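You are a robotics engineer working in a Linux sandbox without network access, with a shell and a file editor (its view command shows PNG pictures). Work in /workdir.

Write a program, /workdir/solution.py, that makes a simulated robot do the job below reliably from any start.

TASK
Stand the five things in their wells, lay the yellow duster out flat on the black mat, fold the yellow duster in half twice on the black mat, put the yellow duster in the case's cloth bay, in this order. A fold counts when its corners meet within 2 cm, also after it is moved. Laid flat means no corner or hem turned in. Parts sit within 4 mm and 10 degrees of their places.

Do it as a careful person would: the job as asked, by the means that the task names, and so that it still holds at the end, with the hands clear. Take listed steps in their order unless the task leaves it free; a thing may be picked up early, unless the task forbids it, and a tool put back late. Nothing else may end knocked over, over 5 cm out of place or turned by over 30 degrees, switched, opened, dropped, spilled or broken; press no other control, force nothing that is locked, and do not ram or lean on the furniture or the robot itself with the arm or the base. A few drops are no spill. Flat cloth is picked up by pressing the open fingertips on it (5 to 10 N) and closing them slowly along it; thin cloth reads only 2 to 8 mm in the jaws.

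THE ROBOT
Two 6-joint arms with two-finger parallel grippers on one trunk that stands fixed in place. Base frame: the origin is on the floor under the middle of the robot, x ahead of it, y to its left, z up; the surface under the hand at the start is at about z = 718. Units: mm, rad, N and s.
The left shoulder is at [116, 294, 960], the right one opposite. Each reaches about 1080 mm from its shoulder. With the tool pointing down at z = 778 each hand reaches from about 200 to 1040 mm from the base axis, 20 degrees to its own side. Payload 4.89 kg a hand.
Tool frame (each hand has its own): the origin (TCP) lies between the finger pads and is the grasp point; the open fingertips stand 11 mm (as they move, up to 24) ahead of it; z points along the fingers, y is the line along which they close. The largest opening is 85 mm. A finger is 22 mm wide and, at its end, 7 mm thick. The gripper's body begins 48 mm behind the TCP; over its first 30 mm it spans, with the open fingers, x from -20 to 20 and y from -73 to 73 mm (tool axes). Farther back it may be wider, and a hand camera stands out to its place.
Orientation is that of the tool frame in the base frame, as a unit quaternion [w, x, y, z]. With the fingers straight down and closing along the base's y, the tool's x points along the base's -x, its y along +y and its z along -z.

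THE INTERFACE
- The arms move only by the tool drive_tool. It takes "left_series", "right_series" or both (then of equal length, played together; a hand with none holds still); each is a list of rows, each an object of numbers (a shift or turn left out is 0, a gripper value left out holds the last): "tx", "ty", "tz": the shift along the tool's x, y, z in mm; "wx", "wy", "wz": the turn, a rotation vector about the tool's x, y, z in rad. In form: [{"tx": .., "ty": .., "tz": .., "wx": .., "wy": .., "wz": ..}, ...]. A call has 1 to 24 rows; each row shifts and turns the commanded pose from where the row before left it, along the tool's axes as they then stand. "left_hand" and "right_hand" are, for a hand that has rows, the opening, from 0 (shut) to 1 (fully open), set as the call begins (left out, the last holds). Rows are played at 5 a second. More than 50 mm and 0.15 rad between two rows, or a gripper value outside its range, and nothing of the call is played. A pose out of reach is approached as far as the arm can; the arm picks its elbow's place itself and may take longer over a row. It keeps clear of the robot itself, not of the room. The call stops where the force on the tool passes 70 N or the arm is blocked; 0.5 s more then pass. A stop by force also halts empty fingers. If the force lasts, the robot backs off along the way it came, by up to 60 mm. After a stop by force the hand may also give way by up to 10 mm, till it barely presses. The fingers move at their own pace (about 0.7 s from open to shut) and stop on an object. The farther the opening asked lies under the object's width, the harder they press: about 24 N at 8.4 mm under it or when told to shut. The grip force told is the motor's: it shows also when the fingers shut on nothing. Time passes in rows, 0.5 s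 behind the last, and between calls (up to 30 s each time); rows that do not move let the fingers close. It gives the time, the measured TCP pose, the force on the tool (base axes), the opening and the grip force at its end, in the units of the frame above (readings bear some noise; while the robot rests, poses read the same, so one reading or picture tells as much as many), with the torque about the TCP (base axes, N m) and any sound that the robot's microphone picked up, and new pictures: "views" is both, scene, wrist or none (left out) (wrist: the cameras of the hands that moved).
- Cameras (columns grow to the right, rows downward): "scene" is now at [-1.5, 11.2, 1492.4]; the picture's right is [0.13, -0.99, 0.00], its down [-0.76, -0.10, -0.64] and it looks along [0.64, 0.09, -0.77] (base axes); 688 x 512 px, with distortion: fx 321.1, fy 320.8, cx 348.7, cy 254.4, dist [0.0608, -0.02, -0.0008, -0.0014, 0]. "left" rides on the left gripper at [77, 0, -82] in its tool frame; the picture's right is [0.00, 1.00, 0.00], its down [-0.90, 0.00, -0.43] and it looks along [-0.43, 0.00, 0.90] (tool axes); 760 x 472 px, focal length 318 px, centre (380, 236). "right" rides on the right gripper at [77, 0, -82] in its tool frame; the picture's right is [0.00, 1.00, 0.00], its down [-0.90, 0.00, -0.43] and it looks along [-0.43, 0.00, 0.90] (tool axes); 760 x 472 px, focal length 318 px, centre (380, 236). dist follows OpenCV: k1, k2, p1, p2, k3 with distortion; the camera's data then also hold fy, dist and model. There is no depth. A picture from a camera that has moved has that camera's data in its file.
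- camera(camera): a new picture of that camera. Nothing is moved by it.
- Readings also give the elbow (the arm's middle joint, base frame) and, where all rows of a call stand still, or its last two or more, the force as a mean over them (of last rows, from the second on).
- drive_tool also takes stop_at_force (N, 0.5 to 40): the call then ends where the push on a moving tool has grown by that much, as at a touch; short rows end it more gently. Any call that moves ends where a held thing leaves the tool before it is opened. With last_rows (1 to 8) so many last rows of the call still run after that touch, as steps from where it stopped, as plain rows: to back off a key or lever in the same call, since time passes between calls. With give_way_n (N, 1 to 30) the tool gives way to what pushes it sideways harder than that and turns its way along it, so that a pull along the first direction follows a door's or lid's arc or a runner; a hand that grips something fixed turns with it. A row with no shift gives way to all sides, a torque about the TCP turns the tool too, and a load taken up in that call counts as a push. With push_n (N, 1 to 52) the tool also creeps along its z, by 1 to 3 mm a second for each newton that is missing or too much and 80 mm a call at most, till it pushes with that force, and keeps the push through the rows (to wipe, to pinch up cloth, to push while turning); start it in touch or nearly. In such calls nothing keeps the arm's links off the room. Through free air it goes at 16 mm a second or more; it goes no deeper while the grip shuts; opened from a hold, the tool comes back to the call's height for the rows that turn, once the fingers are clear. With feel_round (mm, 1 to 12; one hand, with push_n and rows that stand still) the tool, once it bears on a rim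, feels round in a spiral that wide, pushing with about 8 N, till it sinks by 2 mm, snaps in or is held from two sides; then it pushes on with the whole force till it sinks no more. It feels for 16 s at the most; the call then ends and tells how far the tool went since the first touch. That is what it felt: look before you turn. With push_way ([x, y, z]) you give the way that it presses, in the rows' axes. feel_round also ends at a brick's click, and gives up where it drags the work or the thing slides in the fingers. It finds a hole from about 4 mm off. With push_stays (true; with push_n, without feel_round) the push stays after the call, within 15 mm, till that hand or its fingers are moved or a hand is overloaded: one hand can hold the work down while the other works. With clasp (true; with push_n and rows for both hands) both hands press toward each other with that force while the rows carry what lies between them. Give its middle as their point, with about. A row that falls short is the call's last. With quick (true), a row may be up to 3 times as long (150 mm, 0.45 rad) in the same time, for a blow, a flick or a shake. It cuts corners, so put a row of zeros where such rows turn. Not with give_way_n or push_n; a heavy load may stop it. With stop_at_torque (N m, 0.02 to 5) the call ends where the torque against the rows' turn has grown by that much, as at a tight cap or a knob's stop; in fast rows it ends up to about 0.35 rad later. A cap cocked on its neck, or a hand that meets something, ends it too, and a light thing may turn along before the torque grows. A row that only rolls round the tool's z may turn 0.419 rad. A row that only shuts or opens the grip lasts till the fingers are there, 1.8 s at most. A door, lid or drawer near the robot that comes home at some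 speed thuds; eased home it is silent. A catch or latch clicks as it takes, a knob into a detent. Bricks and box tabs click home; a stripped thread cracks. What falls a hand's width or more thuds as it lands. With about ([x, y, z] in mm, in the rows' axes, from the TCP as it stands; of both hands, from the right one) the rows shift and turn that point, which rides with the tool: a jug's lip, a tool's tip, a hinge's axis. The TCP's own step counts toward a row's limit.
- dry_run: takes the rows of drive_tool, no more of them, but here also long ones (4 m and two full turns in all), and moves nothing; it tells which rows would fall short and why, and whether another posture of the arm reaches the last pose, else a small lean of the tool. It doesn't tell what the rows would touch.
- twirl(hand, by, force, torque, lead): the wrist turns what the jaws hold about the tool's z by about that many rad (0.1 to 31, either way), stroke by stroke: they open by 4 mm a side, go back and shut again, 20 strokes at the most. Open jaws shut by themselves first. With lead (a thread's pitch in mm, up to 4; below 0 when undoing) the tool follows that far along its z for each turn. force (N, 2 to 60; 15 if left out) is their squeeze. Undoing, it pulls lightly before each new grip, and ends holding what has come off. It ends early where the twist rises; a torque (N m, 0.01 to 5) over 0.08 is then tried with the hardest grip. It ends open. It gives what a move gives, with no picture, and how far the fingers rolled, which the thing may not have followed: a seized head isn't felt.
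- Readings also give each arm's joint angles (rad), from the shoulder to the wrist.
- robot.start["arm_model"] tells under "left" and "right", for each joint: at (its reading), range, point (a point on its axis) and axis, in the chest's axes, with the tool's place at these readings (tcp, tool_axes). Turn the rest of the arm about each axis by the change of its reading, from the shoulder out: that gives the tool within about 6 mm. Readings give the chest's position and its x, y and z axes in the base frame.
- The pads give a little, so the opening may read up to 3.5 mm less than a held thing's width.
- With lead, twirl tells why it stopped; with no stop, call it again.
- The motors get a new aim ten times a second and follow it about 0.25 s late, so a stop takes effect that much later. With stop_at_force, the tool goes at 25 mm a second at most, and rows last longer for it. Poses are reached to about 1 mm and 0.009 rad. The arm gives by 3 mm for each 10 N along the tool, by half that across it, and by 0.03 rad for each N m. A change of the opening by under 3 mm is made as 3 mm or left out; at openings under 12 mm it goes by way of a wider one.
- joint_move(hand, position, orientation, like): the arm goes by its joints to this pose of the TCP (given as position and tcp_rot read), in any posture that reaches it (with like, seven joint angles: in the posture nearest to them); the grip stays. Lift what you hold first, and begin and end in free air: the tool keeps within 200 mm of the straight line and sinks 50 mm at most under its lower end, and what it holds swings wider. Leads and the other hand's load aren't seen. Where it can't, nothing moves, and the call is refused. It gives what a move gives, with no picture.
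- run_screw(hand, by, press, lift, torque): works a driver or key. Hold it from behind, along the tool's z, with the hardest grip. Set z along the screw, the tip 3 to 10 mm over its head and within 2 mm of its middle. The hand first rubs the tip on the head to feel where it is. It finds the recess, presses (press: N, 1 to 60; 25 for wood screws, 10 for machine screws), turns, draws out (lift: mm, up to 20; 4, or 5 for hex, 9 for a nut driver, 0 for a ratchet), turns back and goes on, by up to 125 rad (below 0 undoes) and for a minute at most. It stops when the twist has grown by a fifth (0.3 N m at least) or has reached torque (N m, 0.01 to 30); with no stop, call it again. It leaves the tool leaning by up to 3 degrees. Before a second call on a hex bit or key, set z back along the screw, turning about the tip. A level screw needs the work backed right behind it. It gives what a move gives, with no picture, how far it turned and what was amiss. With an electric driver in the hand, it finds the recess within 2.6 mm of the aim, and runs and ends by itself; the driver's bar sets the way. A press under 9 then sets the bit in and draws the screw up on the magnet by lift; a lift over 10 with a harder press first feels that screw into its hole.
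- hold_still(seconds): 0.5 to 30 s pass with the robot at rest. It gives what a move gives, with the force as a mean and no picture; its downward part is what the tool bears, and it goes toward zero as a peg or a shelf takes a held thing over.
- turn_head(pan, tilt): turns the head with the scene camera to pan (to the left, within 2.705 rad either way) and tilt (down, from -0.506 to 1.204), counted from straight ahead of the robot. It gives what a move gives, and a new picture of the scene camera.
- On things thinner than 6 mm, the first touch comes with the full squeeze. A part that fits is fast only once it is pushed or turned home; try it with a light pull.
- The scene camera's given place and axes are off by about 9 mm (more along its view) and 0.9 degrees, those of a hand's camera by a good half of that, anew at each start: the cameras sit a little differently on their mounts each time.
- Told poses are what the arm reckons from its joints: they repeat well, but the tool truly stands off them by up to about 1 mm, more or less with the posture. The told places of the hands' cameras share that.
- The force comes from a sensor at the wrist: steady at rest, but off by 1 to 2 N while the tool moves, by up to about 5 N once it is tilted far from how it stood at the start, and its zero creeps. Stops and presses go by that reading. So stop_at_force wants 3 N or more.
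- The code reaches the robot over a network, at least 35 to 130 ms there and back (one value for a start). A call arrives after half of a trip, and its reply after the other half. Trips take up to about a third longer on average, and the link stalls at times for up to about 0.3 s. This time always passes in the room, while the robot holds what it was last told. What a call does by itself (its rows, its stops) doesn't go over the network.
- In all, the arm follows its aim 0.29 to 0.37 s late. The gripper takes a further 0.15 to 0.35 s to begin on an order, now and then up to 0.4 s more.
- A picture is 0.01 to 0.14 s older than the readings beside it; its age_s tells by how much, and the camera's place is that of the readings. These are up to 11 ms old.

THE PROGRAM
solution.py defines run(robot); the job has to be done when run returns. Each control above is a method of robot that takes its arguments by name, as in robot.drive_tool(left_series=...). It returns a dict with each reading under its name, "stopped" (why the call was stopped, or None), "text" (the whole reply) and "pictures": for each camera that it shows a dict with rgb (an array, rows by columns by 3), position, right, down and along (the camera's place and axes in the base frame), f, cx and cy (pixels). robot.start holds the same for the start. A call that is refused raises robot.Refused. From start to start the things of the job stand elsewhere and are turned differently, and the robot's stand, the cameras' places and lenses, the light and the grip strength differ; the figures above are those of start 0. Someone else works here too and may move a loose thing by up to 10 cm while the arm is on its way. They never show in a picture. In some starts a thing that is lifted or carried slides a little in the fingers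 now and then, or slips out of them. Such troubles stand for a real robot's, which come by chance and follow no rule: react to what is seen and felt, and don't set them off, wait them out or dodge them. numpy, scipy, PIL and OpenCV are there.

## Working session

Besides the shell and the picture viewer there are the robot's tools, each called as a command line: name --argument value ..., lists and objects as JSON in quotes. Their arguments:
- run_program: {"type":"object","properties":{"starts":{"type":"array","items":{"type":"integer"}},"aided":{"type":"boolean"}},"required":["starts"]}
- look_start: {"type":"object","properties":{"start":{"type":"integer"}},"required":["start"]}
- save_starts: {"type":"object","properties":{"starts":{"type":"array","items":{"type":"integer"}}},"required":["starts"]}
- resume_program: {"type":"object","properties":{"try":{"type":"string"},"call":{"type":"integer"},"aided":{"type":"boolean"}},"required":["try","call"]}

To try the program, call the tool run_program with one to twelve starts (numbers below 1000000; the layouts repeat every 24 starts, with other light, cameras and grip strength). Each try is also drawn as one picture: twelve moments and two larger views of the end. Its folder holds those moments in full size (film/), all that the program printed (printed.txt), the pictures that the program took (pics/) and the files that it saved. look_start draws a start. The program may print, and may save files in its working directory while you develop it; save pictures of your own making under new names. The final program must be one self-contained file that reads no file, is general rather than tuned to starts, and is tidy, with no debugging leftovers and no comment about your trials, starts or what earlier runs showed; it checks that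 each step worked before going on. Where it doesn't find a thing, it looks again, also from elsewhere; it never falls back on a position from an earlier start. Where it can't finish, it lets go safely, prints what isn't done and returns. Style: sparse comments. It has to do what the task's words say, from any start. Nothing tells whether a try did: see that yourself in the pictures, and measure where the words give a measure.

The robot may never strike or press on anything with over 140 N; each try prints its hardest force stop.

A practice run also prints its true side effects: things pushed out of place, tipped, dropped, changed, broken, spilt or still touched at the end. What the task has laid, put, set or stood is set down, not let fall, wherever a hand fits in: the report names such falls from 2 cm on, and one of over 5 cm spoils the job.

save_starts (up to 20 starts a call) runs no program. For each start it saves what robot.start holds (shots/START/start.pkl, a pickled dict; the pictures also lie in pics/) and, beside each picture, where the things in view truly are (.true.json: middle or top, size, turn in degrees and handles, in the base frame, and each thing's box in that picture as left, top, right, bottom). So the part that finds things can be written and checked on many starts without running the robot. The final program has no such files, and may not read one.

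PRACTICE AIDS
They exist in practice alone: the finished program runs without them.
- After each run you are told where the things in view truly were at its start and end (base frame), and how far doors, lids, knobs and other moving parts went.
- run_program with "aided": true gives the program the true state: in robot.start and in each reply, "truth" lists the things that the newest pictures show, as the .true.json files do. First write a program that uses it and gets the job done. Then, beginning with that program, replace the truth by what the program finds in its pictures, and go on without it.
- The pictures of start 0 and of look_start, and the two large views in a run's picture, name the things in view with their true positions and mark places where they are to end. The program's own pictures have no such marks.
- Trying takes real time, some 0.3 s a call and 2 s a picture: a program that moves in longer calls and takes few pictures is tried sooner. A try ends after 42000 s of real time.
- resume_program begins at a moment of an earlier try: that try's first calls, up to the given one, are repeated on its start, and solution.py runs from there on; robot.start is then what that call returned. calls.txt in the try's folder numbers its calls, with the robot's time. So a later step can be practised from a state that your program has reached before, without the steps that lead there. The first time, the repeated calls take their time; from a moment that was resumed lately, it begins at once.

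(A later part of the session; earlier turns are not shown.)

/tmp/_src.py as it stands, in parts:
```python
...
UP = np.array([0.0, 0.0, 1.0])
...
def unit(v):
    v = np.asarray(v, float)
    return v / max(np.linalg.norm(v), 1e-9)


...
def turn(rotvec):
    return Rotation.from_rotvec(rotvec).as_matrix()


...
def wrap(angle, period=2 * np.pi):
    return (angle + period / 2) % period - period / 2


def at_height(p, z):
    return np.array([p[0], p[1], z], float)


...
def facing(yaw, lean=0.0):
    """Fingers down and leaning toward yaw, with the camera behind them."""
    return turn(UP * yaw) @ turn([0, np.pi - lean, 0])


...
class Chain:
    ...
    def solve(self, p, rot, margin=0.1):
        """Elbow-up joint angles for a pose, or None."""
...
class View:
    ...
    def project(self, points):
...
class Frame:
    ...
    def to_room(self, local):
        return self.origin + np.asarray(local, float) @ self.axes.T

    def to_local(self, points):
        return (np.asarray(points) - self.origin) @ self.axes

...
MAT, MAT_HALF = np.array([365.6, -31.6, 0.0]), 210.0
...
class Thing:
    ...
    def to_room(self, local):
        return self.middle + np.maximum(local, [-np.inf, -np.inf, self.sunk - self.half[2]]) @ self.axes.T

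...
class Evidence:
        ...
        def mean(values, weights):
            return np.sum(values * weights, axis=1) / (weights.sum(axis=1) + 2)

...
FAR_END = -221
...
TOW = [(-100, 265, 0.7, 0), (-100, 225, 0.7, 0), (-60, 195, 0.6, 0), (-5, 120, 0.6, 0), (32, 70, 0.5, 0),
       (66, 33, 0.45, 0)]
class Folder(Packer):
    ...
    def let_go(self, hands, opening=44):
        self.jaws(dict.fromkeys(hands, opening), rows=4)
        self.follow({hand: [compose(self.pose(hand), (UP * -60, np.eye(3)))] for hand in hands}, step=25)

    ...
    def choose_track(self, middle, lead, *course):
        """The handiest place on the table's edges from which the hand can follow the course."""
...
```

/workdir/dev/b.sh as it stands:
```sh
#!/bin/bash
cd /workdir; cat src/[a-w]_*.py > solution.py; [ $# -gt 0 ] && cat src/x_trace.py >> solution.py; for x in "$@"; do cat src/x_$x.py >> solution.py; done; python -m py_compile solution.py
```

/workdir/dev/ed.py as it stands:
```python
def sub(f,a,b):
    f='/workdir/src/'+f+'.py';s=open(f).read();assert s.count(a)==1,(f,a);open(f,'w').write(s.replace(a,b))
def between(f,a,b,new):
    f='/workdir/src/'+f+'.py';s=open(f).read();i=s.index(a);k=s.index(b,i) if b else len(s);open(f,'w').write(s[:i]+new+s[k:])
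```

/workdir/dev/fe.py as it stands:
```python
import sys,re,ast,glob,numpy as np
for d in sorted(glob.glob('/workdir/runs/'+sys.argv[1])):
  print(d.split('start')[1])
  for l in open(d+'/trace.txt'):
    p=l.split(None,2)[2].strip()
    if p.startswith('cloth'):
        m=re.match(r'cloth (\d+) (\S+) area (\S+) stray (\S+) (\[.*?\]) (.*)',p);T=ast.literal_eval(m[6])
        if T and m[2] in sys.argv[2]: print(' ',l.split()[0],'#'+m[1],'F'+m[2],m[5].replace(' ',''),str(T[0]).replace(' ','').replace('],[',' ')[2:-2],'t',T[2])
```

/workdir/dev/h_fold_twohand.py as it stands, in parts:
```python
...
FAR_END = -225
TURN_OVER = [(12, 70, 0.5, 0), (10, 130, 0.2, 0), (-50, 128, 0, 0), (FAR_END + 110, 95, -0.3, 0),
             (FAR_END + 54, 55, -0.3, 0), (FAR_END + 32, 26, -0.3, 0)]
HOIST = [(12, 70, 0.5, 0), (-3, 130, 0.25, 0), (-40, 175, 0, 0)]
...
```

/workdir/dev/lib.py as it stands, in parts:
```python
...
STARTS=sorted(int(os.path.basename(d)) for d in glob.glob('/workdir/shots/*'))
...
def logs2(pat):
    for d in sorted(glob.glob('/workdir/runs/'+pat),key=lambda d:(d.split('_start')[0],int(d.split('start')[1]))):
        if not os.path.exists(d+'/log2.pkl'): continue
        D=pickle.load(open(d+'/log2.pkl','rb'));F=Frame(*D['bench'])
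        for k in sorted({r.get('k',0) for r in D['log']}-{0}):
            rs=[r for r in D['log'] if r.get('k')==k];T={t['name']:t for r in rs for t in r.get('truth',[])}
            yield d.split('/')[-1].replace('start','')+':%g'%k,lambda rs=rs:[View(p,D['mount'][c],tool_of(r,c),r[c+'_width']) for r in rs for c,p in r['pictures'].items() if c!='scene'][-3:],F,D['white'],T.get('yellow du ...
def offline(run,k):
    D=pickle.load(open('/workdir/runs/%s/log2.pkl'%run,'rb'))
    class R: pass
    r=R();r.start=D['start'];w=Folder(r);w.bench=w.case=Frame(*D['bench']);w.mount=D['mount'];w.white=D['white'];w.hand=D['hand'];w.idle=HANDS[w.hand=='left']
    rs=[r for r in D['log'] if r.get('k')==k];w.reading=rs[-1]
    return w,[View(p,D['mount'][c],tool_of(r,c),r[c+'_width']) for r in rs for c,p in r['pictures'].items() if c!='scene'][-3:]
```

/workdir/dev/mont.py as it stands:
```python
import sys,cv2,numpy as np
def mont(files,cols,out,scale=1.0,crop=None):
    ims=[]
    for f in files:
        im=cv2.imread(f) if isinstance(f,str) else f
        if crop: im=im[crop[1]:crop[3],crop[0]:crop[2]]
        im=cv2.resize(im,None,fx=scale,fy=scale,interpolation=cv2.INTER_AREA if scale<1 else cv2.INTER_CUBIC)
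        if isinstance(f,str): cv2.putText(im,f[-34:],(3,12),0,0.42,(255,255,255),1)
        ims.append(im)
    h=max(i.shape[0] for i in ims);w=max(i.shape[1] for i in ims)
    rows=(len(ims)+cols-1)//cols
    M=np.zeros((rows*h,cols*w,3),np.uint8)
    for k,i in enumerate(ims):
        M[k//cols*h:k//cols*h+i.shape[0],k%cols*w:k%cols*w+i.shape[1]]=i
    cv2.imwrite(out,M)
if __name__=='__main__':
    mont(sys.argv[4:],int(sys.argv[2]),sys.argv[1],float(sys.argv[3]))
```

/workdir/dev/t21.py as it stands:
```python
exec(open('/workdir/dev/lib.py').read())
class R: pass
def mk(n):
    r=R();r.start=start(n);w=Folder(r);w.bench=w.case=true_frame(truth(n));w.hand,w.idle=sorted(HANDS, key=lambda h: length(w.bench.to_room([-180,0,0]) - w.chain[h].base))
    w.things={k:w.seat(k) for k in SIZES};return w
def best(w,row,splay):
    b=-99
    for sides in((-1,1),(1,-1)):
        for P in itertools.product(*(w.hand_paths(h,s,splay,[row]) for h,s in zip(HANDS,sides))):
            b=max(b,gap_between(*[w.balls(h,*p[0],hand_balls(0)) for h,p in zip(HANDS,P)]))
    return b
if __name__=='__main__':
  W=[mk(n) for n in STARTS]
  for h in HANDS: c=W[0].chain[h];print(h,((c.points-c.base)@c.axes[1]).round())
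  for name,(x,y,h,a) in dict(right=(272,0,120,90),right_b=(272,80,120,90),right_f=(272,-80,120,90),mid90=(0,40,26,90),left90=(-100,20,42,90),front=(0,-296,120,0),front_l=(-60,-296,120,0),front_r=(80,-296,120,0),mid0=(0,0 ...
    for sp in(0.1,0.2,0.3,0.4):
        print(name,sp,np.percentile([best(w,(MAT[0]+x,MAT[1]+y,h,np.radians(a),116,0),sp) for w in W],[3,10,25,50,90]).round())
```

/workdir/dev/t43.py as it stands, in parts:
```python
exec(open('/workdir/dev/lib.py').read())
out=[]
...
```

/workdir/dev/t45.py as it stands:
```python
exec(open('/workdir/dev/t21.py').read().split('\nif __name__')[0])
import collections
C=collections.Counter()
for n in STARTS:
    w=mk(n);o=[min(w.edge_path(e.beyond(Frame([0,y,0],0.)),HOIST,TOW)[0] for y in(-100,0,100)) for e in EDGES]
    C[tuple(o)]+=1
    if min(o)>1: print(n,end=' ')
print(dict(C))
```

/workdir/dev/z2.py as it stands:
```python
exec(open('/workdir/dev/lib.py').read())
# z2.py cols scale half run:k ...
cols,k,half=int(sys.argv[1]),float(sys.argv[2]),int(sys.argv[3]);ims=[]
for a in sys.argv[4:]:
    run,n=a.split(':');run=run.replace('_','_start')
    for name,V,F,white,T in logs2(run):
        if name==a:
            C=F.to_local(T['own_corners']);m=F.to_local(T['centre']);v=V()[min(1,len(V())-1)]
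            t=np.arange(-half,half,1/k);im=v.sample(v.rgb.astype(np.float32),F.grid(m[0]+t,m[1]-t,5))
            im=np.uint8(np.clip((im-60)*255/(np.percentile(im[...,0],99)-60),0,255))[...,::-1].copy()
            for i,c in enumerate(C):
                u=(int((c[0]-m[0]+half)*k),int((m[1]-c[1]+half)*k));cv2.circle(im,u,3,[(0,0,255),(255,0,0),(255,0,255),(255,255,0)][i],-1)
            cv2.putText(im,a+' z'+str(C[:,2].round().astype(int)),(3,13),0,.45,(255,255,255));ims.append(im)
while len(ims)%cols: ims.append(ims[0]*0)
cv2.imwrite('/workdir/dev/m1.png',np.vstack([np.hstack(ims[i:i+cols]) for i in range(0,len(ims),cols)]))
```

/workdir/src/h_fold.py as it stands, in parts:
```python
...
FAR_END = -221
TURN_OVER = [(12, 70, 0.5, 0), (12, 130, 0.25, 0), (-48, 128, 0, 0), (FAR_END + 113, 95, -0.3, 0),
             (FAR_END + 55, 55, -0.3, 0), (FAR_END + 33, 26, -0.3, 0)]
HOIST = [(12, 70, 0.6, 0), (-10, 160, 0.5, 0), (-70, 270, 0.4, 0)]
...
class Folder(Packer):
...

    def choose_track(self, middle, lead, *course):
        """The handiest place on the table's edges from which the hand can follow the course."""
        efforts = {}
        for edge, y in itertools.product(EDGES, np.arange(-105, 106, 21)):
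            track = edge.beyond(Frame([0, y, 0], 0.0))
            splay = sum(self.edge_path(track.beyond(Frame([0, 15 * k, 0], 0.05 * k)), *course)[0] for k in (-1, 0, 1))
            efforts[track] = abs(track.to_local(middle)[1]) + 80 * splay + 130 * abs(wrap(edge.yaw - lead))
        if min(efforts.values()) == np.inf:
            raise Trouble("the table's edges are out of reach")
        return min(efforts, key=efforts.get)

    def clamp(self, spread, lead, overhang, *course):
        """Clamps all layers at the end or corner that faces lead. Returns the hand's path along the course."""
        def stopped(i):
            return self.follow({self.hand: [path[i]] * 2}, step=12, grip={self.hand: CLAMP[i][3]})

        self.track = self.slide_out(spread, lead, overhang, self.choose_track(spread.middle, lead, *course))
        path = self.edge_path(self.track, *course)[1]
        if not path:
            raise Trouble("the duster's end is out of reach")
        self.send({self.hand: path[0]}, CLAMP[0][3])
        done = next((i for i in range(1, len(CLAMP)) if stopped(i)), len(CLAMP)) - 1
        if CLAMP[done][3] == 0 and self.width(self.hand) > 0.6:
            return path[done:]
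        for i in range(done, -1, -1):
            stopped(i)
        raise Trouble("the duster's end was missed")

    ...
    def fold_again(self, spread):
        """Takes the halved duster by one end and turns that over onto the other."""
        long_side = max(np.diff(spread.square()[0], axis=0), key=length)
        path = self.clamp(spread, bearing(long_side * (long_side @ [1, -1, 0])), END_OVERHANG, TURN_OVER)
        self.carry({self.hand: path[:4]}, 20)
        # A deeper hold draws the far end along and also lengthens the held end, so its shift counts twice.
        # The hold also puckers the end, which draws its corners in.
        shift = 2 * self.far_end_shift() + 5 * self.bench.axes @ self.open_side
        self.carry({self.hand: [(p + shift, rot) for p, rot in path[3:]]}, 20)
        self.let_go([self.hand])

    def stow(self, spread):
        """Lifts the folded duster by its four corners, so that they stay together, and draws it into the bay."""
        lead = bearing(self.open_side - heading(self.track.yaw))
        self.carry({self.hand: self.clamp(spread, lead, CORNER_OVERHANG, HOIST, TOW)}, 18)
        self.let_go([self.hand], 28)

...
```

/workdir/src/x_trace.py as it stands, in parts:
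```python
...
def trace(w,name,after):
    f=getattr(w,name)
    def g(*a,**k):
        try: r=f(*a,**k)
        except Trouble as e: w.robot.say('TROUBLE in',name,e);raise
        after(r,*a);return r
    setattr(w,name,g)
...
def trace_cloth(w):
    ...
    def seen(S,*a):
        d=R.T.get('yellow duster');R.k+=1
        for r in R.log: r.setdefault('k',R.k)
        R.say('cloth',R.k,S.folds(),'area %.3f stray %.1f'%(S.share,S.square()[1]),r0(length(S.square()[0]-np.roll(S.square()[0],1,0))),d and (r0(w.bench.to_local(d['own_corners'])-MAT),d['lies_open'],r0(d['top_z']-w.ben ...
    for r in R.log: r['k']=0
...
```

View /workdir/dev/m1.png

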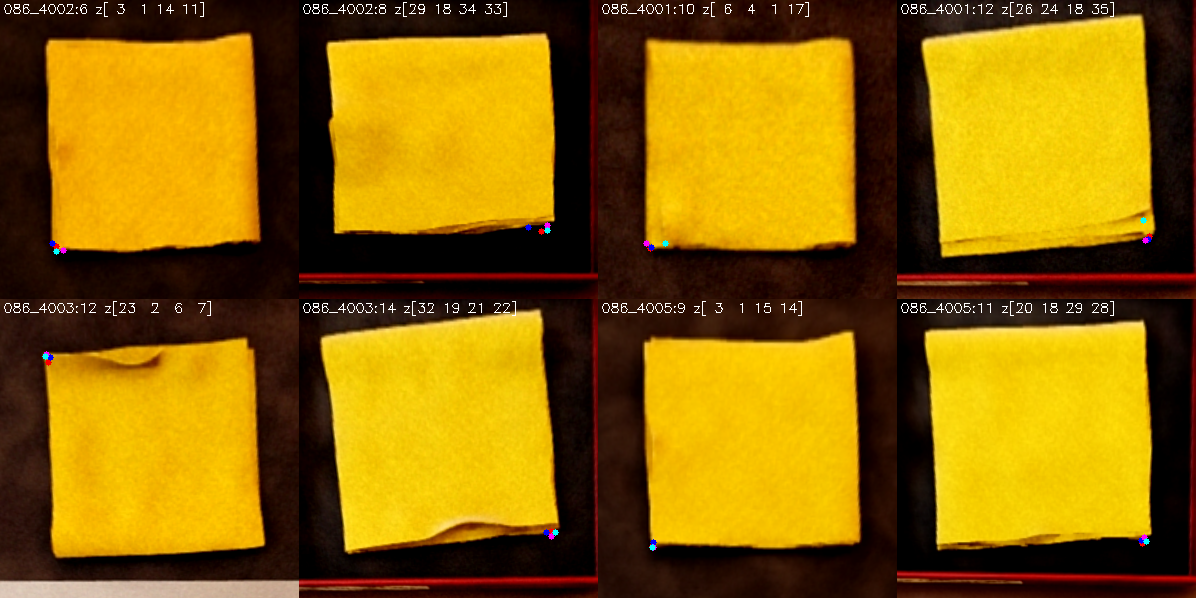

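```bash
cd /workdir && cat > dev/z3.py <<'E'
exec(open('/workdir/dev/lib.py').read())
# z3.py size half what run:k ... raw crops of the three views around centre (c) or corners (k)
size,half,what=int(sys.argv[1]),int(sys.argv[2]),sys.argv[3];rows=[]
for a in sys.argv[4:]:
    for name,V,F,white,T in logs2(a.split(':')[0].replace('_','_start')):
        if name==a:
            for v in V():
                c=v.project(np.array(T['centre']) if what=='c' else np.mean(T['own_corners'],0));im=cv2.resize(cv2.getRectSubPix(v.rgb[...,::-1].copy(),(2*half,2*half),tuple(map(float,c))),(size,size),interpolation=cv2.INTER_CUBIC)
                cv2.putText(im,a,(3,13),0,.45,(255,255,255));rows.append(im)
n=3*max(1,1300//(3*size))
while len(rows)%n: rows.append(rows[0]*0)
cv2.imwrite('/workdir/dev/m1.png',np.vstack([np.hstack(rows[i:i+n]) for i in range(0,len(rows),n)]))
E
python dev/z3.py 330 165 c 086_4002:8.5
```

```text
(no output)
```

View /workdir/dev/m1.png

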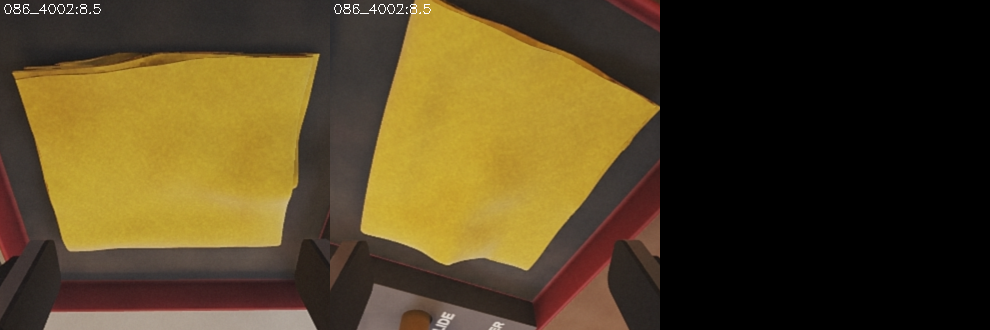

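```bash
cd /workdir && python - <<'E'
exec(open('dev/ed.py').read())
between('h_fold','TOW = ','\n\n\nclass','''TOW = [(-105, 260, 0.7, 0), (-105, 228, 0.7, 0), (-30, 190, 0.6, 0), (27, 138, 0.6, 0), (54, 80, 0.5, 0),
       (64, 33, 0.45, 0)]''')
sub('h_fold','''(FAR_END + 113, 95, -0.3, 0),
             (FAR_END + 55, 55, -0.3, 0), (FAR_END + 33, 26''','''(FAR_END + 110, 95, -0.3, 0),
             (FAR_END + 52, 55, -0.3, 0), (FAR_END + 30, 26''')
sub('h_fold','+ 5 * self.bench','+ 4 * self.bench')
E
cat > dev/cm.py <<'E'
import pickle,glob,sys,numpy as np
for d in sorted(glob.glob('/workdir/runs/'+sys.argv[1])):
    last=None;print(d.split('start')[1],end=': ')
    for r in pickle.load(open(d+'/log2.pkl','rb'))['log']:
        for t in r.get('truth',[]):
            if t['name']=="case's cloth bay":
                if last is not None and np.linalg.norm(np.subtract(t['top'],last[0]))>1.5: print(last[1],r['n'],np.subtract(t['top'],last[0]).round(),end='; ')
                last=t['top'],r['n']
    print()
E
python dev/cm.py '086_*'; python dev/t45.py; grep -v cloth runs/086_start4005/trace.txt | head -40 | cut -c1-170 | grep -v "well\|found"
```

```text
4000: 
4001: 
4002: 
4003: 85 92 [-1.  3.  0.]; 
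4004: 
4005: 351 369 [-6.  1.  0.]; 
{(0, 0): 53, (inf, 0.2): 1, (inf, 0): 20, (0.2, 0): 2, (0, 0.2): 9, (0.4, 0): 2, (0, 0.4): 1}
36 t96/155 picked tin lean 11 open 78 51.5 held [3.4, 0.5, 23.1] [-11.7, -0.2]
39 t101/160 in_hand [3.3, 0.1, 23.8] [-12.2, -0.0] err [0.3, -0.0, 0.6] 1
41 t106/164 lowered True [-0.0, 0.8, 0.9] [-0.9  0.6  4.3]
51 t122/179 picked cleaner lean 24 open 64 36.8 held [7.9, 0.7, 23.2] [-23.3, 0.1]
54 t127/184 in_hand [7.8, -0.1, 24.0] [-23.4, 0.0] err [0.1, 0.1, -0.7] 0
56 t131/188 lowered True [-0.7, 0.1, 0.1] [-0.7  1.3  4.1]
66 t148/203 picked oil lean 12 open 55 29.2 held [2.8, -0.7, 21.4] [-12.1, 0.3]
69 t153/208 in_hand [3.0, -0.0, 22.0] [-11.5, 0.1] err [0.0, -0.9, -0.2] 1
71 t158/213 lowered True [-0.2, -0.1, 0.9] [-0.9  0.2  5.3]
79 t173/227 picked slide lean 0 open 50 23.7 held [-0.0, -0.3, 26.4] [0.4, -0.1]
82 t178/233 in_hand [0.2, 0.1, 26.6] [0.6, 0.1] err [0.4, -0.8, -0.1] 1
84 t182/238 lowered True [0.1, 0.4, 0.6] [-0.8 -0.4  5.1]
92 t196/252 picked tuner lean 15 open 50 23.9 held [-4.0, -0.3, 17.5] [-55.4, -0.0]
96 t205/262 in_hand [-0.1, -0.0, 28.5] [-57.2, 0.0] err [-0.5, 1.6, 6.3] 91
99 t207/266 in_hand [-1.0, -0.0, 39.8] [-57.0, 0.0] err [1.0, -1.4, -4.8] 103
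102 t209/268 in_hand [-0.6, -0.1, 39.9] [-57.0, 0.0] err [0.5, -1.1, -4.8] 111
104 t210/271    STOP row 4 (left hand): the force on the tool changed by as much [1.5, 0.2, -2.3] [0.8, 0.4, 0.6] [-0.1, 0.5, -0.1]
104 t212/271 lowered True [-0.1, 0.8, 2.6] [0.8 0.4 0.6]
132 t271/329 picked tuner lean 54 open 50 23.9 held [12.2, 1.0, 23.0] [-33.5, -0.4]
136 t278/338 in_hand [11.9, -0.0, 23.8] [-33.5, -0.0] err [0.0, 0.1, 0.2] 2
138 t279/343    STOP row 11 (left hand): the force on the tool changed by as muc [0.1, 0.3, -21.7] [0.7, 0.0, 0.2] [0.1, 0.5, -0.1]
138 t282/343 lowered True [-0.4, -0.3, 1.8] [0.7 0.  0.2]
```

```bash
cd /workdir && tail -7 runs/086_start4005/trace.txt | cut -c1-200; python - <<'E'
import pickle,numpy as np
D=pickle.load(open('/workdir/runs/086_start4005/log2.pkl','rb'));print(D['bench'])
for r in D['log']:
    if 340<r['n']<376: print(r['n'],r['left_position'],[(t['top'],t['yaw']) for t in r.get('truth',[]) if t['name'] in("case's cloth bay",'black mat')])
E
sed -n 352,369p runs/086_start4005/calls.txt | tr '\n' ';' | sed 's/ s drive_tool//g'
```

```text
351 t763/1025 cloth 10 None area 0.232 stray 17.3 [140, 144, 177, 177] ([[19, -277, -26], [18, -275, -26], [21, -289, -8], [22, -290, -10]], 0.27, 14, [2.2, 23.0])
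360 t786/1061 pinch [('l', [2, -267, 21], 6.0)]
360 t786/1061 carry splay -90 34
363 t801/1132 carry [('l', [-324, -33, 45], 57)]
365 t805/1151 fold stow
375 t820/1164 cloth 11 2 area 0.256 stray 3.5 [159, 156, 157, 162] ([[-285, -56, 20], [-285, -54, 18], [-283, -52, 29], [-282, -55, 28]], 0.26, 32, [3.3, 11.4])
386 t838/1177 end
(array([863.80710823, 344.19727345, 723.1209749 ]), np.float64(4.017988659574223))
345 [427.2, 75.5, 1074.0] [([605.0, 84.0, 724.0], 50.0), ([864.0, 344.0, 741.0], -130.0)]
348 [368.5, 252.2, 1074.1] [([605.0, 84.0, 724.0], 50.0), ([864.0, 344.0, 741.0], -130.0)]
351 [555.0, 230.4, 1074.7] [([605.0, 84.0, 724.0], 50.0), ([864.0, 344.0, 741.0], -130.0)]
369 [823.4, 252.8, 992.8] [([605.0, 84.0, 724.0], 50.0), ([858.0, 345.0, 741.0], -131.0)]
372 [786.7, 370.2, 992.3] [([605.0, 84.0, 724.0], 50.0), ([858.0, 345.0, 741.0], -131.0)]
375 [910.2, 355.3, 992.0] [([605.0, 84.0, 724.0], 50.0), ([858.0, 345.0, 741.0], -131.0)]
352 769.4;353 774.8;354 776.4;355 778.2;356 779.7;357 781.6;358 782.9;359 784.2;360 785.5;361 791.0;362 796.5;363 800.8;364 803.5;365 804.8;366 805.7;367 808.2;368 809.1;369 809.1 s camera;
```

```bash
cd /workdir && python - <<'E'
exec(open('dev/ed.py').read())
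sub('h_fold','(64, 33, 0.45, 0)]','(77, 27, 0.45, 28)]')
sub('h_fold','self.let_go([self.hand], 28)','self.let_go([self.hand], TOW[-1][3])')
sub('h_fold','def choose_track(self, middle, lead','def choose_track(self, spread, lead')
sub('h_fold','self.choose_track(spread.middle,','self.choose_track(spread,')
sub('h_fold','''            efforts[track] = abs(track.to_local(middle)[1]) + 80 * splay + 130 * abs(wrap(edge.yaw - lead))
''','''            swing = abs(wrap(edge.yaw - lead)) * spread.share ** 2
            efforts[track] = abs(track.to_local(spread.middle)[1]) + 130 * splay ** 2 + 500 * swing
''')
E
cat > dev/t48.py <<'E'
exec(open('/workdir/dev/t21.py').read().split('\nif __name__')[0])
w,V=offline('086_start4004',3);print(w.hand,w.bench.to_room(MAT))
for n in(20,44,68,116,2012):
    if n in STARTS: print(n,mk(n).bench.to_room(MAT).round())
print(sorted(round(mk(n).bench.to_room(MAT)[1]) for n in STARTS)[:14])
for h in(26,370):
  for y in(150,75,0,-75,-150):
    o=[]
    for x in(-150,-75,0,75,150):
        p=w.bench.to_room(MAT+[x,y,h]);out=unit(at_height(p-w.chain['left'].base,0))
        o.append(next((l for l in np.arange(0,1.3,.1).round(1) if w.chain['left'].solve(p,turn(np.cross(out,UP)*l)@facing(0),margin=.05) is not None),9))
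    print(h,y,np.array(o))
E
python dev/t48.py
```

```text
right [ 587.44 -564.6   726.16]
20 [ 590. -566.  727.]
44 [ 576. -143.  712.]
68 [ 576. -143.  720.]
116 [ 576. -143.  712.]
2012 [ 576. -143.  712.]
[-566, -199, -199, -199, -199, -199, -160, -160, -160, -159, -148, -148, -143, -143]
26 150 [9 9 9 9 9]
26 75 [9 9 9 9 9]
26 0 [9 9 9 9 9]
26 -75 [0.4 0.5 0.7 9.  9. ]
26 -150 [0.1 0.2 0.3 0.4 0.6]
370 150 [9 9 9 9 9]
370 75 [9 9 9 9 9]
370 0 [9 9 9 9 9]
370 -75 [0.7 0.8 0.9 1.2 9. ]
370 -150 [0.4 0.5 0.6 0.7 0.9]
```

```bash
cd /workdir && python dev/t45.py; dev/b.sh all
```

```text
{(0, 0): 53, (inf, 0.2): 1, (inf, 0): 20, (0.2, 0): 2, (0, 0.2): 9, (0.4, 0): 2, (0, 0.4): 1}
```

run_program --starts '[4006,4007,4008,4009,4010,4011]' --aided true

```text
start 4006: the program ran to its end; ended at 1671 s after 773 calls; force stops 0; side effects: none; picture: runs/087_start4006/film.png
truly, at the start (base frame, mm): brass slide middle [817.0, 674.0, 744.0], turned 73.0 degrees; fret paste tin middle [695.0, 428.0, 746.0], turned 113.0 degrees; pocket tuner middle [921.0, 661.0, 749.0], turned 13.0 degrees; gloss cleaner bottle middle [778.0, 503.0, 768.0], turned 126.0 degrees; string oil bottle middle [822.0, 705.0, 728.0], turned 55.0 degrees; yellow duster middle [580.0, 124.0, 732.0], its own corners [[522.0, 69.0, 715.0], [581.0, 136.0, 717.0], [696.0, 191.0, 715.0], [562.0, 54.0, 715.0]], 29% lying open; black mat top [595.0, 128.0, 714.0], turned 45.0 degrees; case's cloth bay top [876.0, 363.0, 731.0], turned -135.0 degrees; coiled lead middle [874.0, -285.0, 1124.0], turned -45.0 degrees; coiled lead middle [867.0, -151.0, 1274.0], turned -135.0 degrees
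truly, at the end (base frame, mm): brass slide middle [970.0, 474.0, 768.0], turned 33.0 degrees; fret paste tin middle [1020.0, 524.0, 758.0], turned 133.0 degrees; pocket tuner middle [951.0, 548.0, 761.0], turned 45.0 degrees; gloss cleaner bottle middle [1075.0, 471.0, 780.0], turned 136.0 degrees; string oil bottle middle [1027.0, 421.0, 772.0], turned -111.0 degrees; yellow duster middle [597.0, 134.0, 716.0], its own corners [[807.0, 130.0, 729.0], [597.0, 344.0, 716.0], [375.0, 134.0, 717.0], [597.0, -86.0, 723.0]], 98% lying open; black mat top [595.0, 128.0, 714.0], turned 45.0 degrees; case's cloth bay top [876.0, 363.0, 731.0], turned -135.0 degrees
truly, parts that move: cassette winder crank turns from 0 (shut) to 360 (open) degrees: -0 at the start, -0 to -0 on the way, -0 at the end
Stopped: the duster won't lie flat. Not done: flatten, fold and stow the duster.

start 4007: the program ran to its end; ended at 1189 s after 532 calls; force stops 0; side effects: none; picture: runs/087_start4007/film.png
truly, at the start (base frame, mm): brass slide middle [919.0, 637.0, 757.0], turned -103.0 degrees; fret paste tin middle [827.0, 458.0, 759.0], turned -133.0 degrees; pocket tuner middle [716.0, 440.0, 757.0], turned -35.0 degrees; gloss cleaner bottle middle [802.0, 379.0, 782.0], turned 166.0 degrees; string oil bottle middle [672.0, 343.0, 773.0], turned 108.0 degrees; yellow duster middle [703.0, 11.0, 745.0], its own corners [[655.0, -70.0, 728.0], [714.0, 16.0, 730.0], [798.0, 100.0, 728.0], [701.0, -65.0, 732.0]], 28% lying open; black mat top [646.0, -14.0, 727.0], turned 51.0 degrees; case's cloth bay top [901.0, 249.0, 744.0], turned -129.0 degrees
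truly, at the end (base frame, mm): brass slide middle [982.0, 369.0, 781.0], turned -172.0 degrees; fret paste tin middle [1027.0, 425.0, 771.0], turned -73.0 degrees; pocket tuner middle [956.0, 441.0, 774.0], turned 51.0 degrees; gloss cleaner bottle middle [1088.0, 378.0, 794.0], turned -175.0 degrees; string oil bottle middle [1044.0, 324.0, 785.0], turned 107.0 degrees; yellow duster middle [879.0, 248.0, 749.0], its own corners [[780.0, 237.0, 757.0], [793.0, 246.0, 745.0], [790.0, 228.0, 768.0], [787.0, 231.0, 768.0]], 26% lying open; black mat top [646.0, -14.0, 727.0], turned 51.0 degrees; case's cloth bay top [901.0, 249.0, 744.0], turned -129.0 degrees
truly, parts that move: cassette winder crank turns from 0 (shut) to 360 (open) degrees: -0 at the start, -0 to -0 on the way, -0 at the end
Looking again: the tuner was missed.
Done: the five things stand in their wells and the duster lies folded in its bay.

start 4008: the program ran to its end; ended at 664 s after 313 calls; force stops 0; side effects: none; picture: runs/087_start4008/film.png
truly, at the start (base frame, mm): brass slide middle [732.0, 296.0, 761.0], turned -53.0 degrees; fret paste tin middle [839.0, 545.0, 751.0], turned -25.0 degrees; pocket tuner middle [684.0, 355.0, 754.0], turned -10.0 degrees; gloss cleaner bottle middle [836.0, 437.0, 774.0], turned -57.0 degrees; string oil bottle middle [755.0, 453.0, 765.0], turned 154.0 degrees; yellow duster middle [658.0, 19.0, 736.0], its own corners [[586.0, -24.0, 720.0], [665.0, 39.0, 720.0], [799.0, 54.0, 720.0], [643.0, -82.0, 720.0]], 31% lying open; black mat top [631.0, 11.0, 719.0], turned 49.0 degrees; case's cloth bay top [895.0, 266.0, 736.0], turned -131.0 degrees
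truly, at the end (base frame, mm): brass slide middle [981.0, 383.0, 773.0], turned -4.0 degrees; fret paste tin middle [1028.0, 437.0, 763.0], turned -5.0 degrees; pocket tuner middle [957.0, 456.0, 766.0], turned 49.0 degrees; gloss cleaner bottle middle [1086.0, 388.0, 786.0], turned -76.0 degrees; string oil bottle middle [1041.0, 335.0, 777.0], turned 145.0 degrees; yellow duster middle [883.0, 265.0, 740.0], its own corners [[783.0, 256.0, 739.0], [782.0, 255.0, 737.0], [785.0, 255.0, 746.0], [782.0, 255.0, 742.0]], 26% lying open; black mat top [631.0, 11.0, 719.0], turned 49.0 degrees; case's cloth bay top [895.0, 266.0, 736.0], turned -131.0 degrees
truly, parts that move: cassette winder crank turns from 0 (shut) to 360 (open) degrees: -0 at the start, -0 to -0 on the way, -0 at the end
Done: the five things stand in their wells and the duster lies folded in its bay.

start 4009: the program ran to its end; ended at 1673 s after 711 calls; force stops 0; side effects: none; picture: runs/087_start4009/film.png
truly, at the start (base frame, mm): brass slide middle [921.0, 581.0, 748.0], turned 139.0 degrees; fret paste tin middle [671.0, 387.0, 746.0], turned -62.0 degrees; pocket tuner middle [992.0, 571.0, 753.0], turned -122.0 degrees; gloss cleaner bottle middle [768.0, 341.0, 773.0], turned -168.0 degrees; string oil bottle middle [937.0, 476.0, 764.0], turned 126.0 degrees; yellow duster middle [596.0, 69.0, 735.0], its own corners [[538.0, 1.0, 719.0], [576.0, 108.0, 721.0], [702.0, 145.0, 719.0], [600.0, -1.0, 719.0]], 30% lying open; black mat top [602.0, 47.0, 718.0], turned 39.0 degrees; case's cloth bay top [908.0, 249.0, 735.0], turned -141.0 degrees; coiled lead middle [841.0, -261.0, 1279.0], turned -141.0 degrees; coiled lead middle [833.0, -395.0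, 1129.0], turned -51.0 degrees
truly, at the end (base frame, mm): brass slide middle [1013.0, 349.0, 772.0], turned 160.0 degrees; fret paste tin middle [1069.0, 393.0, 762.0], turned -162.0 degrees; pocket tuner middle [1003.0, 425.0, 765.0], turned -141.0 degrees; gloss cleaner bottle middle [1118.0, 333.0, 785.0], turned 42.0 degrees; string oil bottle middle [1064.0, 290.0, 776.0], turned 156.0 degrees; yellow duster middle [879.0, 251.0, 739.0], its own corners [[783.0, 252.0, 740.0], [809.0, 272.0, 749.0], [777.0, 254.0, 736.0], [799.0, 255.0, 736.0]], 26% lying open; black mat top [602.0, 47.0, 718.0], turned 39.0 degrees; case's cloth bay top [907.0, 249.0, 735.0], turned -141.0 degrees; coiled lead middle [833.0, -395.0, 1129.0], turned -51.0 degrees
truly, parts that move: cassette winder crank turns from 0 (shut) to 360 (open) degrees: -0 at the start, -0 to -0 on the way, -0 at the end
Done: the five things stand in their wells and the duster lies folded in its bay.

start 4010: the program ran to its end; ended at 621 s after 291 calls; force stops 0; side effects: none; picture: runs/087_start4010/film.png
truly, at the start (base frame, mm): brass slide middle [949.0, 495.0, 758.0], turned -7.0 degrees; fret paste tin middle [803.0, 415.0, 744.0], turned 176.0 degrees; pocket tuner middle [753.0, 314.0, 751.0], turned 135.0 degrees; gloss cleaner bottle middle [906.0, 399.0, 771.0], turned 31.0 degrees; string oil bottle middle [697.0, 288.0, 762.0], turned 66.0 degrees; yellow duster middle [620.0, -84.0, 736.0], its own corners [[546.0, -145.0, 717.0], [625.0, -89.0, 719.0], [736.0, -47.0, 717.0], [612.0, -183.0, 717.0]], 30% lying open; black mat top [598.0, -58.0, 716.0], turned 41.0 degrees; case's cloth bay top [894.0, 159.0, 733.0], turned -139.0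 degrees; coiled lead middle [852.0, -488.0, 1126.0], turned -49.0 degrees; coiled lead middle [853.0, -354.0, 1276.0], turned -139.0 degrees
truly, at the end (base frame, mm): brass slide middle [995.0, 264.0, 770.0], turned -24.0 degrees; fret paste tin middle [1048.0, 311.0, 760.0], turned 63.0 degrees; pocket tuner middle [980.0, 340.0, 763.0], turned 42.0 degrees; gloss cleaner bottle middle [1099.0, 255.0, 783.0], turned 31.0 degrees; string oil bottle middle [1047.0, 208.0, 774.0], turned 26.0 degrees; yellow duster middle [873.0, 160.0, 737.0], its own corners [[773.0, 166.0, 736.0], [770.0, 165.0, 734.0], [776.0, 168.0, 745.0], [771.0, 169.0, 744.0]], 26% lying open; black mat top [598.0, -58.0, 716.0], turned 41.0 degrees; case's cloth bay top [894.0, 159.0, 733.0], turned -139.0 degrees; coiled lead middle [852.0, -488.0, 1126.0], turned -49.0 degrees
truly, parts that move: cassette winder crank turns from 0 (shut) to 360 (open) degrees: -0 at the start, -0 to -0 on the way, -0 at the end
Done: the five things stand in their wells and the duster lies folded in its bay.

start 4011: the program ran to its end; ended at 1677 s after 759 calls; force stops 0; side effects: none; picture: runs/087_start4011/film.png
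truly, at the start (base frame, mm): brass slide middle [689.0, 355.0, 756.0], turned -118.0 degrees; fret paste tin middle [970.0, 596.0, 746.0], turned -28.0 degrees; pocket tuner middle [846.0, 573.0, 737.0], turned 56.0 degrees; gloss cleaner bottle middle [758.0, 390.0, 768.0], turned 141.0 degrees; string oil bottle middle [879.0, 515.0, 760.0], turned 148.0 degrees; yellow duster middle [682.0, 50.0, 730.0], its own corners [[615.0, 13.0, 714.0], [692.0, 54.0, 715.0], [806.0, 79.0, 714.0], [676.0, -57.0, 714.0]], 32% lying open; black mat top [655.0, 33.0, 714.0], turned 47.0 degrees; case's cloth bay top [926.0, 280.0, 731.0], turned -133.0 degrees
truly, at the end (base frame, mm): brass slide middle [1016.0, 395.0, 768.0], turned -129.0 degrees; fret paste tin middle [1064.0, 448.0, 758.0], turned -38.0 degrees; pocket tuner middle [994.0, 469.0, 761.0], turned 48.0 degrees; gloss cleaner bottle middle [1122.0, 396.0, 780.0], turned -79.0 degrees; string oil bottle middle [1074.0, 345.0, 772.0], turned 168.0 degrees; yellow duster middle [664.0, 50.0, 717.0], its own corners [[865.0, 70.0, 714.0], [671.0, -167.0, 720.0], [445.0, 49.0, 714.0], [669.0, 257.0, 714.0]], 92% lying open; black mat top [655.0, 33.0, 714.0], turned 47.0 degrees; case's cloth bay top [926.0, 280.0, 731.0], turned -133.0 degrees
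truly, parts that move: cassette winder crank turns from 0 (shut) to 360 (open) degrees: -0 at the start, -0 to -0 on the way, -0 at the end
Looking again: the duster's end was missed.
Looking again: the duster's end was missed.
Stopped: the duster won't lie flat. Not done: flatten, fold and stow the duster.
```

```bash
cd /workdir; dev/ct.sh '087_*'; echo; python dev/fe.py '087_*' 2; python dev/cm.py '087_*' | tr '\n' ' '
```

```text
087_start4006:  #1:29 <1.9>N #2:51 <2.4,2.4>S #3:90 <2.4,2.4>N #4:100F0 s4 z1 <2.4,2.9>FOLD #5:51F1 s5 M8 #6:44FN s4 M8 <2.9> aim0.5AGAIN #7:26F2 s3 M120 #8:22 <4.0>STOW #9:26FN s47 M160 <3.5>N #10:30 #11:26 <3.2>W #12:31 #13:27 <3.2>N #14:60 <2.4,2.4>S #15:62 <2.4,3.5>W #16:64 <2.4,2.4>W #17:92FN s7 z20 <2.4,2.4>S #18:98F0 s8 z17PAT1 #19:98F0 s7 z14 <2.9,2.4>FOLD #20:51F1 s7 M14 #21:44FN s4 M15 <3.2> aim-0.5AGAIN #22:26F2 s4 M21 #23:23 <4.8>STOW #24:22FN s6 M27 <2.9>W #25:27FN s12 M26 #26:24FN s4 M26 <2.4>W #27:37 <2.4>W #28:33 <2.9>N #29:33 <2.9>N #30:32 <2.9>N #31:50 <2.4,2.4>S #32:78FN s10 M279 <2.4,1.9>W end t1671/2328
087_start4007:  #1:28 <2.0>N #2:53 {155 STOP row 3 (left hand): the held thing left the tool; the comman [0.5,} <2.3>W #3:38 <2.6,2.3>S #4:98F0 s4 z9 <2.3,2.3>FOLD #5:51F1 s4 M6 #6:43FN s2 M13 <2.6> aim-0.5AGAIN #7:26F2 s4 M8 #8:22 <5.0>STOW #9:24FN s3 M9 <2.3>N #10:32 <2.6>N #11:50 <2.3,2.3>S #12:98F0 s6 z14PAT1 #13:98F0 s6 z13 <2.3,2.3>FOLD #14:50F1 s4 M5 #15:43FN s2 M5 <3.3> aim13.5AGAIN #16:25F2 s3 M14 #17:22 <6.3>STOW #18:25F2 s8 M29 end t1189/1657
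087_start4008:  #1:31 <2.4>N #2:53 <2.4,2.4>S #3:98F0 s8 z1 <2.7,2.4>FOLD #4:51F1 s5 M8 #5:44FN s2 M11 <2.7> aim-1.5AGAIN #6:27F2 s5 M7 #7:23 <4.8>STOW #8:25F2 s4 M10 end t664/855
087_start4009:  #1:29 <1.3>N #2:44 <2.3,2.3>W #3:88 <2.3,2.3>S #4:96FN s9 z3 <2.3,2.3>N #5:100F0 s3 z2 <2.3,2.6>FOLD #6:51F1 s3 M4 #7:43FN s2 M9 <2.3> aim1.5AGAIN #8:26F2 s9 M18 #9:22 <5.9>STOW #10:24FN s5 M20 <4.3>W #11:27FN s12 M12 #12:24FN s4 M12 <2.0>N #13:37 <2.3>N #14:44 <2.3,2.3>S #15:88 <2.3,2.3>S #16:98FN s17 z14PAT2 #17:98FN s20 z9 <2.3,2.3>N #18:98FN s13 z9PAT1 #19:99FN s20 z9 <2.0,2.3>W #20:98FN s15 z11PAT1 #21:99FN s20 z11 <2.3,2.3>W #22:99FN s21 z21PAT1 #23:99FN s20 z21 <2.3,1.7>N #24:99F0 s6 z17PAT1 #25:99F0 s5 z14 <2.3,2.3>FOLD #26:51F1 s7 M18 #27:44FN s3 M19 <2.3> aim-1.5AGAIN #28:26F2 s6 M41 #29:22 <5.0>STOW #30:24F2 s4 M39 end t1673/2235
087_start4010:  #1:31 <2.4>N #2:52 <2.4,2.4>S #3:99F0 s3 z10 <2.4,2.9>FOLD #4:51F1 s2 M5 #5:44FN s2 M7 <2.4> aim-3.5AGAIN #6:27F2 s6 M17 #7:23 <4.8>STOW #8:25F2 s5 M13 end t621/800
087_start4011:  #1:31 <2.7>N #2:32 <2.7>N #3:34 <2.3>N #4:56 <4.2,2.3>S #5:56 <2.3,2.3>S #6:69 <2.3,2.3>S #7:98F0 s8 z7 <2.3,2.3>FOLD #8:50F1 s4 M5 #9:43FN s4 M8 <2.7> aim-2.5AGAIN #10:26F2 s4 M14 #11:23 {331 SHORT left hand out of reach, approached as far as the arm can: row 2 } {332 SHORT left hand out of reach, approached as far as the arm can: row 1 } {333 SHORT left hand out of reach, approached as far as the arm can: row 1 } {338 TROUBLE in clamp the duster's end was missed} {338 TROUBLE in stow the duster's end was missed} #12:23 #13:23 <3.0,1.9>W #14:23 #15:23 <2.7>W #16:21 #17:21 <1.9>N #18:29 <2.3>W #19:47 <2.3,2.3>S #20:94FN s24 z2 <2.3,2.3>N #21:98F0 s6 z12 <2.3,2.3>FOLD #22:51F1 s5 M12 #23:44FN s5 M12 <2.7> aim-4.5AGAIN #24:26F2 s4 M14 #25:22 {604 SHORT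 left hand out of reach, approached as far as the arm can: row 1 } {610 TROUBLE in clamp the duster's end was missed} {610 TROUBLE in stow the duster's end was missed} #26:22 #27:22 <3.4>W #28:22 #29:23 <2.7>W #30:21 #31:22 <2.7>N #32:27 <2.3>W #33:48 <1.9,1.9>S #34:46 <2.3,2.3>W end t1677/2263
4006
  272 #7 F2 [162,160,160,158] 8,-56,20 7,-59,2 1,-56,1 75,38,9 t 23
  553 #22 F2 [162,160,162,161] 0,-32,1 5,-35,11 -1,-36,13 16,-36,14 t 18
4007
  261 #7 F2 [163,159,163,161] 4,-58,2 6,-55,0 3,-60,5 4,-58,3 t 14
  469 #16 F2 [160,160,160,157] 16,-59,3 16,-56,0 23,-57,12 21,-55,12 t 18
  521 #18 F2 [154,158,162,160] -280,-54,29 -295,-50,17 -279,-41,40 -280,-45,40 t 40
4008
  250 #6 F2 [165,161,166,162] 2,-60,3 5,-59,1 1,-61,6 1,-63,4 t 15
  302 #8 F2 [154,156,162,160] -284,-46,20 -282,-46,18 -284,-44,27 -282,-46,23 t 31
4009
  256 #8 F2 [161,160,164,158] 4,-49,8 2,-39,8 5,-56,3 7,-53,1 t 29
  654 #28 F2 [160,160,164,156] 4,-40,5 16,-23,23 3,-56,3 3,-55,1 t 28
  703 #30 F2 [159,151,154,160] -269,-48,22 -302,-47,31 -266,-53,18 -283,-40,18 t 37
4010
  229 #6 F2 [166,160,165,161] 0,-17,4 1,-14,2 -7,-20,15 -9,-20,14 t 20
  280 #8 F2 [158,158,161,159] -278,-53,21 -275,-55,19 -282,-53,30 -279,-57,29 t 35
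4011
  295 #10 F2 [166,160,160,160] 1,-33,1 3,-36,13 -5,-38,2 1,-38,3 t 20
  567 #24 F2 [164,159,161,157] -7,-56,13 3,-56,12 0,-54,5 7,-56,17 t 26
4006:  4007:  4008:  4009:  4010:  4011:  
```

```bash
cd /workdir; grep -h "SHORT\|splay" runs/087_start4011/trace.txt | cut -c1-20,80-250; grep -h -A1 "fold stow" runs/087_*/trace.txt | grep cloth | cut -d' ' -f3- | tr -d ' '; python dev/z2.py 4 1.3 115 087_4006:7 087_4006:24 087_4007:9 087_4007:18 087_4009:8 087_4009:10 087_4009:28 087_4010:8
```

```text
279 t630/785 carry s
331 t729/940    SHOR row 2 (row 2: the arm would meet the robot's body; short by 7.0 mm and 0.0 rad)
332 t731/946    SHOR row 1 (row 1: the arm would meet the robot's body; short by 10.0 mm and 0.0 rad)
333 t732/951    SHOR row 1 (row 1: the arm would meet the robot's body; short by 8.0 mm and 0.0 rad)
551 t1225/1623 carry
604 t1327/1779    SHn: row 1 (row 1: the arm would meet the robot's body; short by 7.0 mm and 0.0 rad)
cloth9Nonearea0.265stray46.8[108,168,223,197]([[-288,-19,44],[-285,-49,19],[-287,-52,18],[-406,54,36]],0.26,61,[139.0,160.4])
cloth24Nonearea0.222stray5.9[143,128,165,159]([[-289,-43,18],[-285,-44,18],[-279,-42,25],[-284,-22,32]],0.23,51,[22.2,26.6])
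cloth9Nonearea0.242stray2.9[153,143,160,161]([[-284,-46,18],[-283,-40,17],[-284,-47,23],[-283,-47,21]],0.25,41,[5.7,9.3])
cloth182area0.254stray7.5[154,158,162,160]([[-280,-54,29],[-295,-50,17],[-279,-41,40],[-280,-45,40]],0.26,40,[19.8,29.4])
cloth82area0.254stray4.1[154,156,162,160]([[-284,-46,20],[-282,-46,18],[-284,-44,27],[-282,-46,23]],0.26,31,[5.0,9.5])
cloth10Nonearea0.247stray5.4[150,155,161,158]([[-274,-49,37],[-274,-56,32],[-275,-54,30],[-279,-46,18]],0.26,37,[15.0,19.9])
cloth302area0.249stray3.5[159,151,154,160]([[-269,-48,22],[-302,-47,31],[-266,-53,18],[-283,-40,18]],0.26,37,[34.0,38.9])
cloth82area0.256stray4.7[158,158,161,159]([[-278,-53,21],[-275,-55,19],[-282,-53,30],[-279,-57,29]],0.26,35,[5.2,12.9])
```

View /workdir/dev/m1.png

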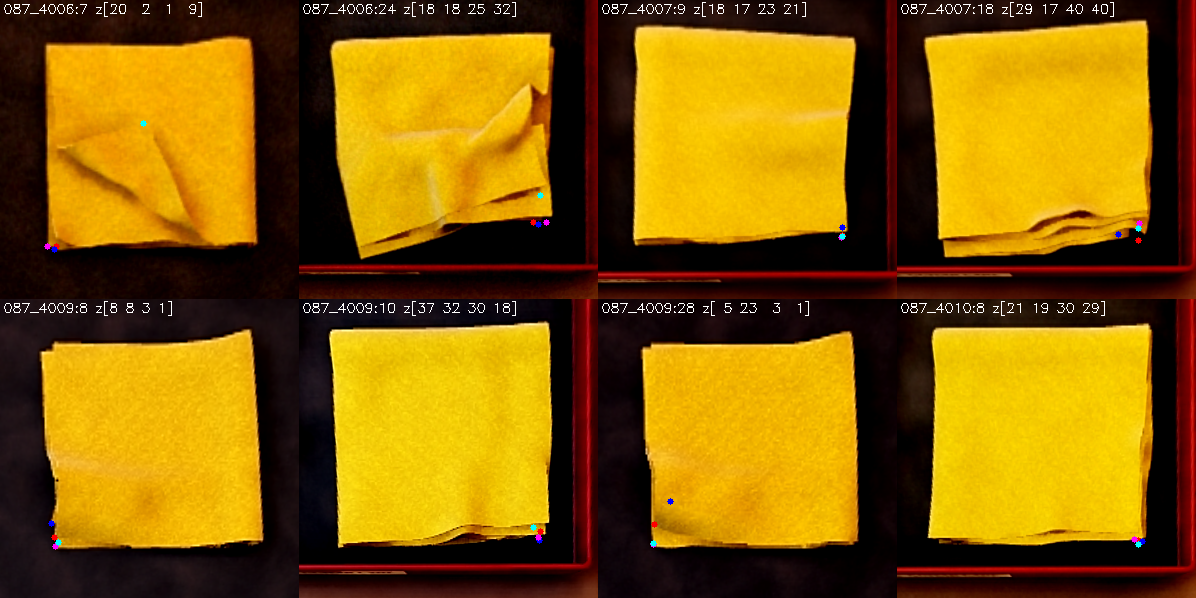

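```bash
cd /workdir && cat > dev/t49.py <<'E'
import sys,re,ast,glob,numpy as np
for d in sorted(sum((glob.glob('/workdir/runs/'+a) for a in sys.argv[2:]),[])):
  L=[l.split(None,2)[2].strip() for l in open(d+'/trace.txt') if 'SHORT' not in l];S=[]
  for i,p in enumerate(L):
    if p.startswith('cloth'):
        m=re.match(r'cloth (\d+) (\S+) area (\S+) stray (\S+) (\[.*?\]) (.*)',p);T=ast.literal_eval(m[6]);S.append((m[1],T))
        if L[i-1]=='fold '+sys.argv[1]:
            C=np.array(S[-2][1][0]);C=C[np.argsort(C[:,2])];u=C[:,0]-222 if abs(int(sp[0]))<45 else -246-C[:,1]
            print(d.split('/')[-1].replace('start','')+':'+S[-2][0],*sp,'w',w,'u',*u,'z',*C[:,2],'M',round(S[-3][1][3][sys.argv[1]=='stow']),round(T[3][1]),m[3])
    if p.startswith('pinch'): w=ast.literal_eval(p[6:])[0][2]
    if p.startswith('carry splay'): sp=p.split()[2:]
E
python dev/t49.py stow '086*' '087*'
```

```text
086_4000:7 0 -11 w 5.1 u 34 37 30 39 z -18 -17 -16 -12 M 14 5 0.255
086_4001:11 -89 23 w 4.4 u 36 38 39 34 z -20 -13 -11 7 M 22 23 0.257
086_4002:7 -91 34 w 5.5 u 31 32 41 38 z -24 -20 -9 -6 M 16 21 0.230
086_4003:13 -92 0 w 4.8 u 24 39 38 39 z -28 -15 -14 23 M 21 14 0.256
086_4005:10 -90 34 w 6.0 u 31 29 44 43 z -26 -26 -10 -8 M 14 11 0.256
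087_4006:8 -3 0 w 4.0 u 40 40 -75 42 z -15 -11 9 13 M 120 160 0.265
087_4006:23 -2 0 w 4.8 u 28 44 39 35 z -25 -11 -10 2 M 21 27 0.222
087_4007:8 -2 0 w 5.0 u 23 35 39 40 z -30 -21 -15 -14 M 8 9 0.242
087_4007:17 0 0 w 6.3 u 9 38 42 40 z -39 -23 0 10 M 14 29 0.254
087_4008:7 -1 0 w 4.8 u 32 34 42 41 z -21 -20 -11 -9 M 7 10 0.254
087_4009:9 0 0 w 5.9 u 32 36 41 42 z -24 -24 -15 -11 M 18 20 0.247
087_4009:29 -3 0 w 5.0 u 23 39 28 13 z -26 -15 -4 21 M 41 39 0.249
087_4010:7 0 -11 w 4.8 u 27 31 44 42 z -15 -13 -6 -4 M 17 13 0.256
```

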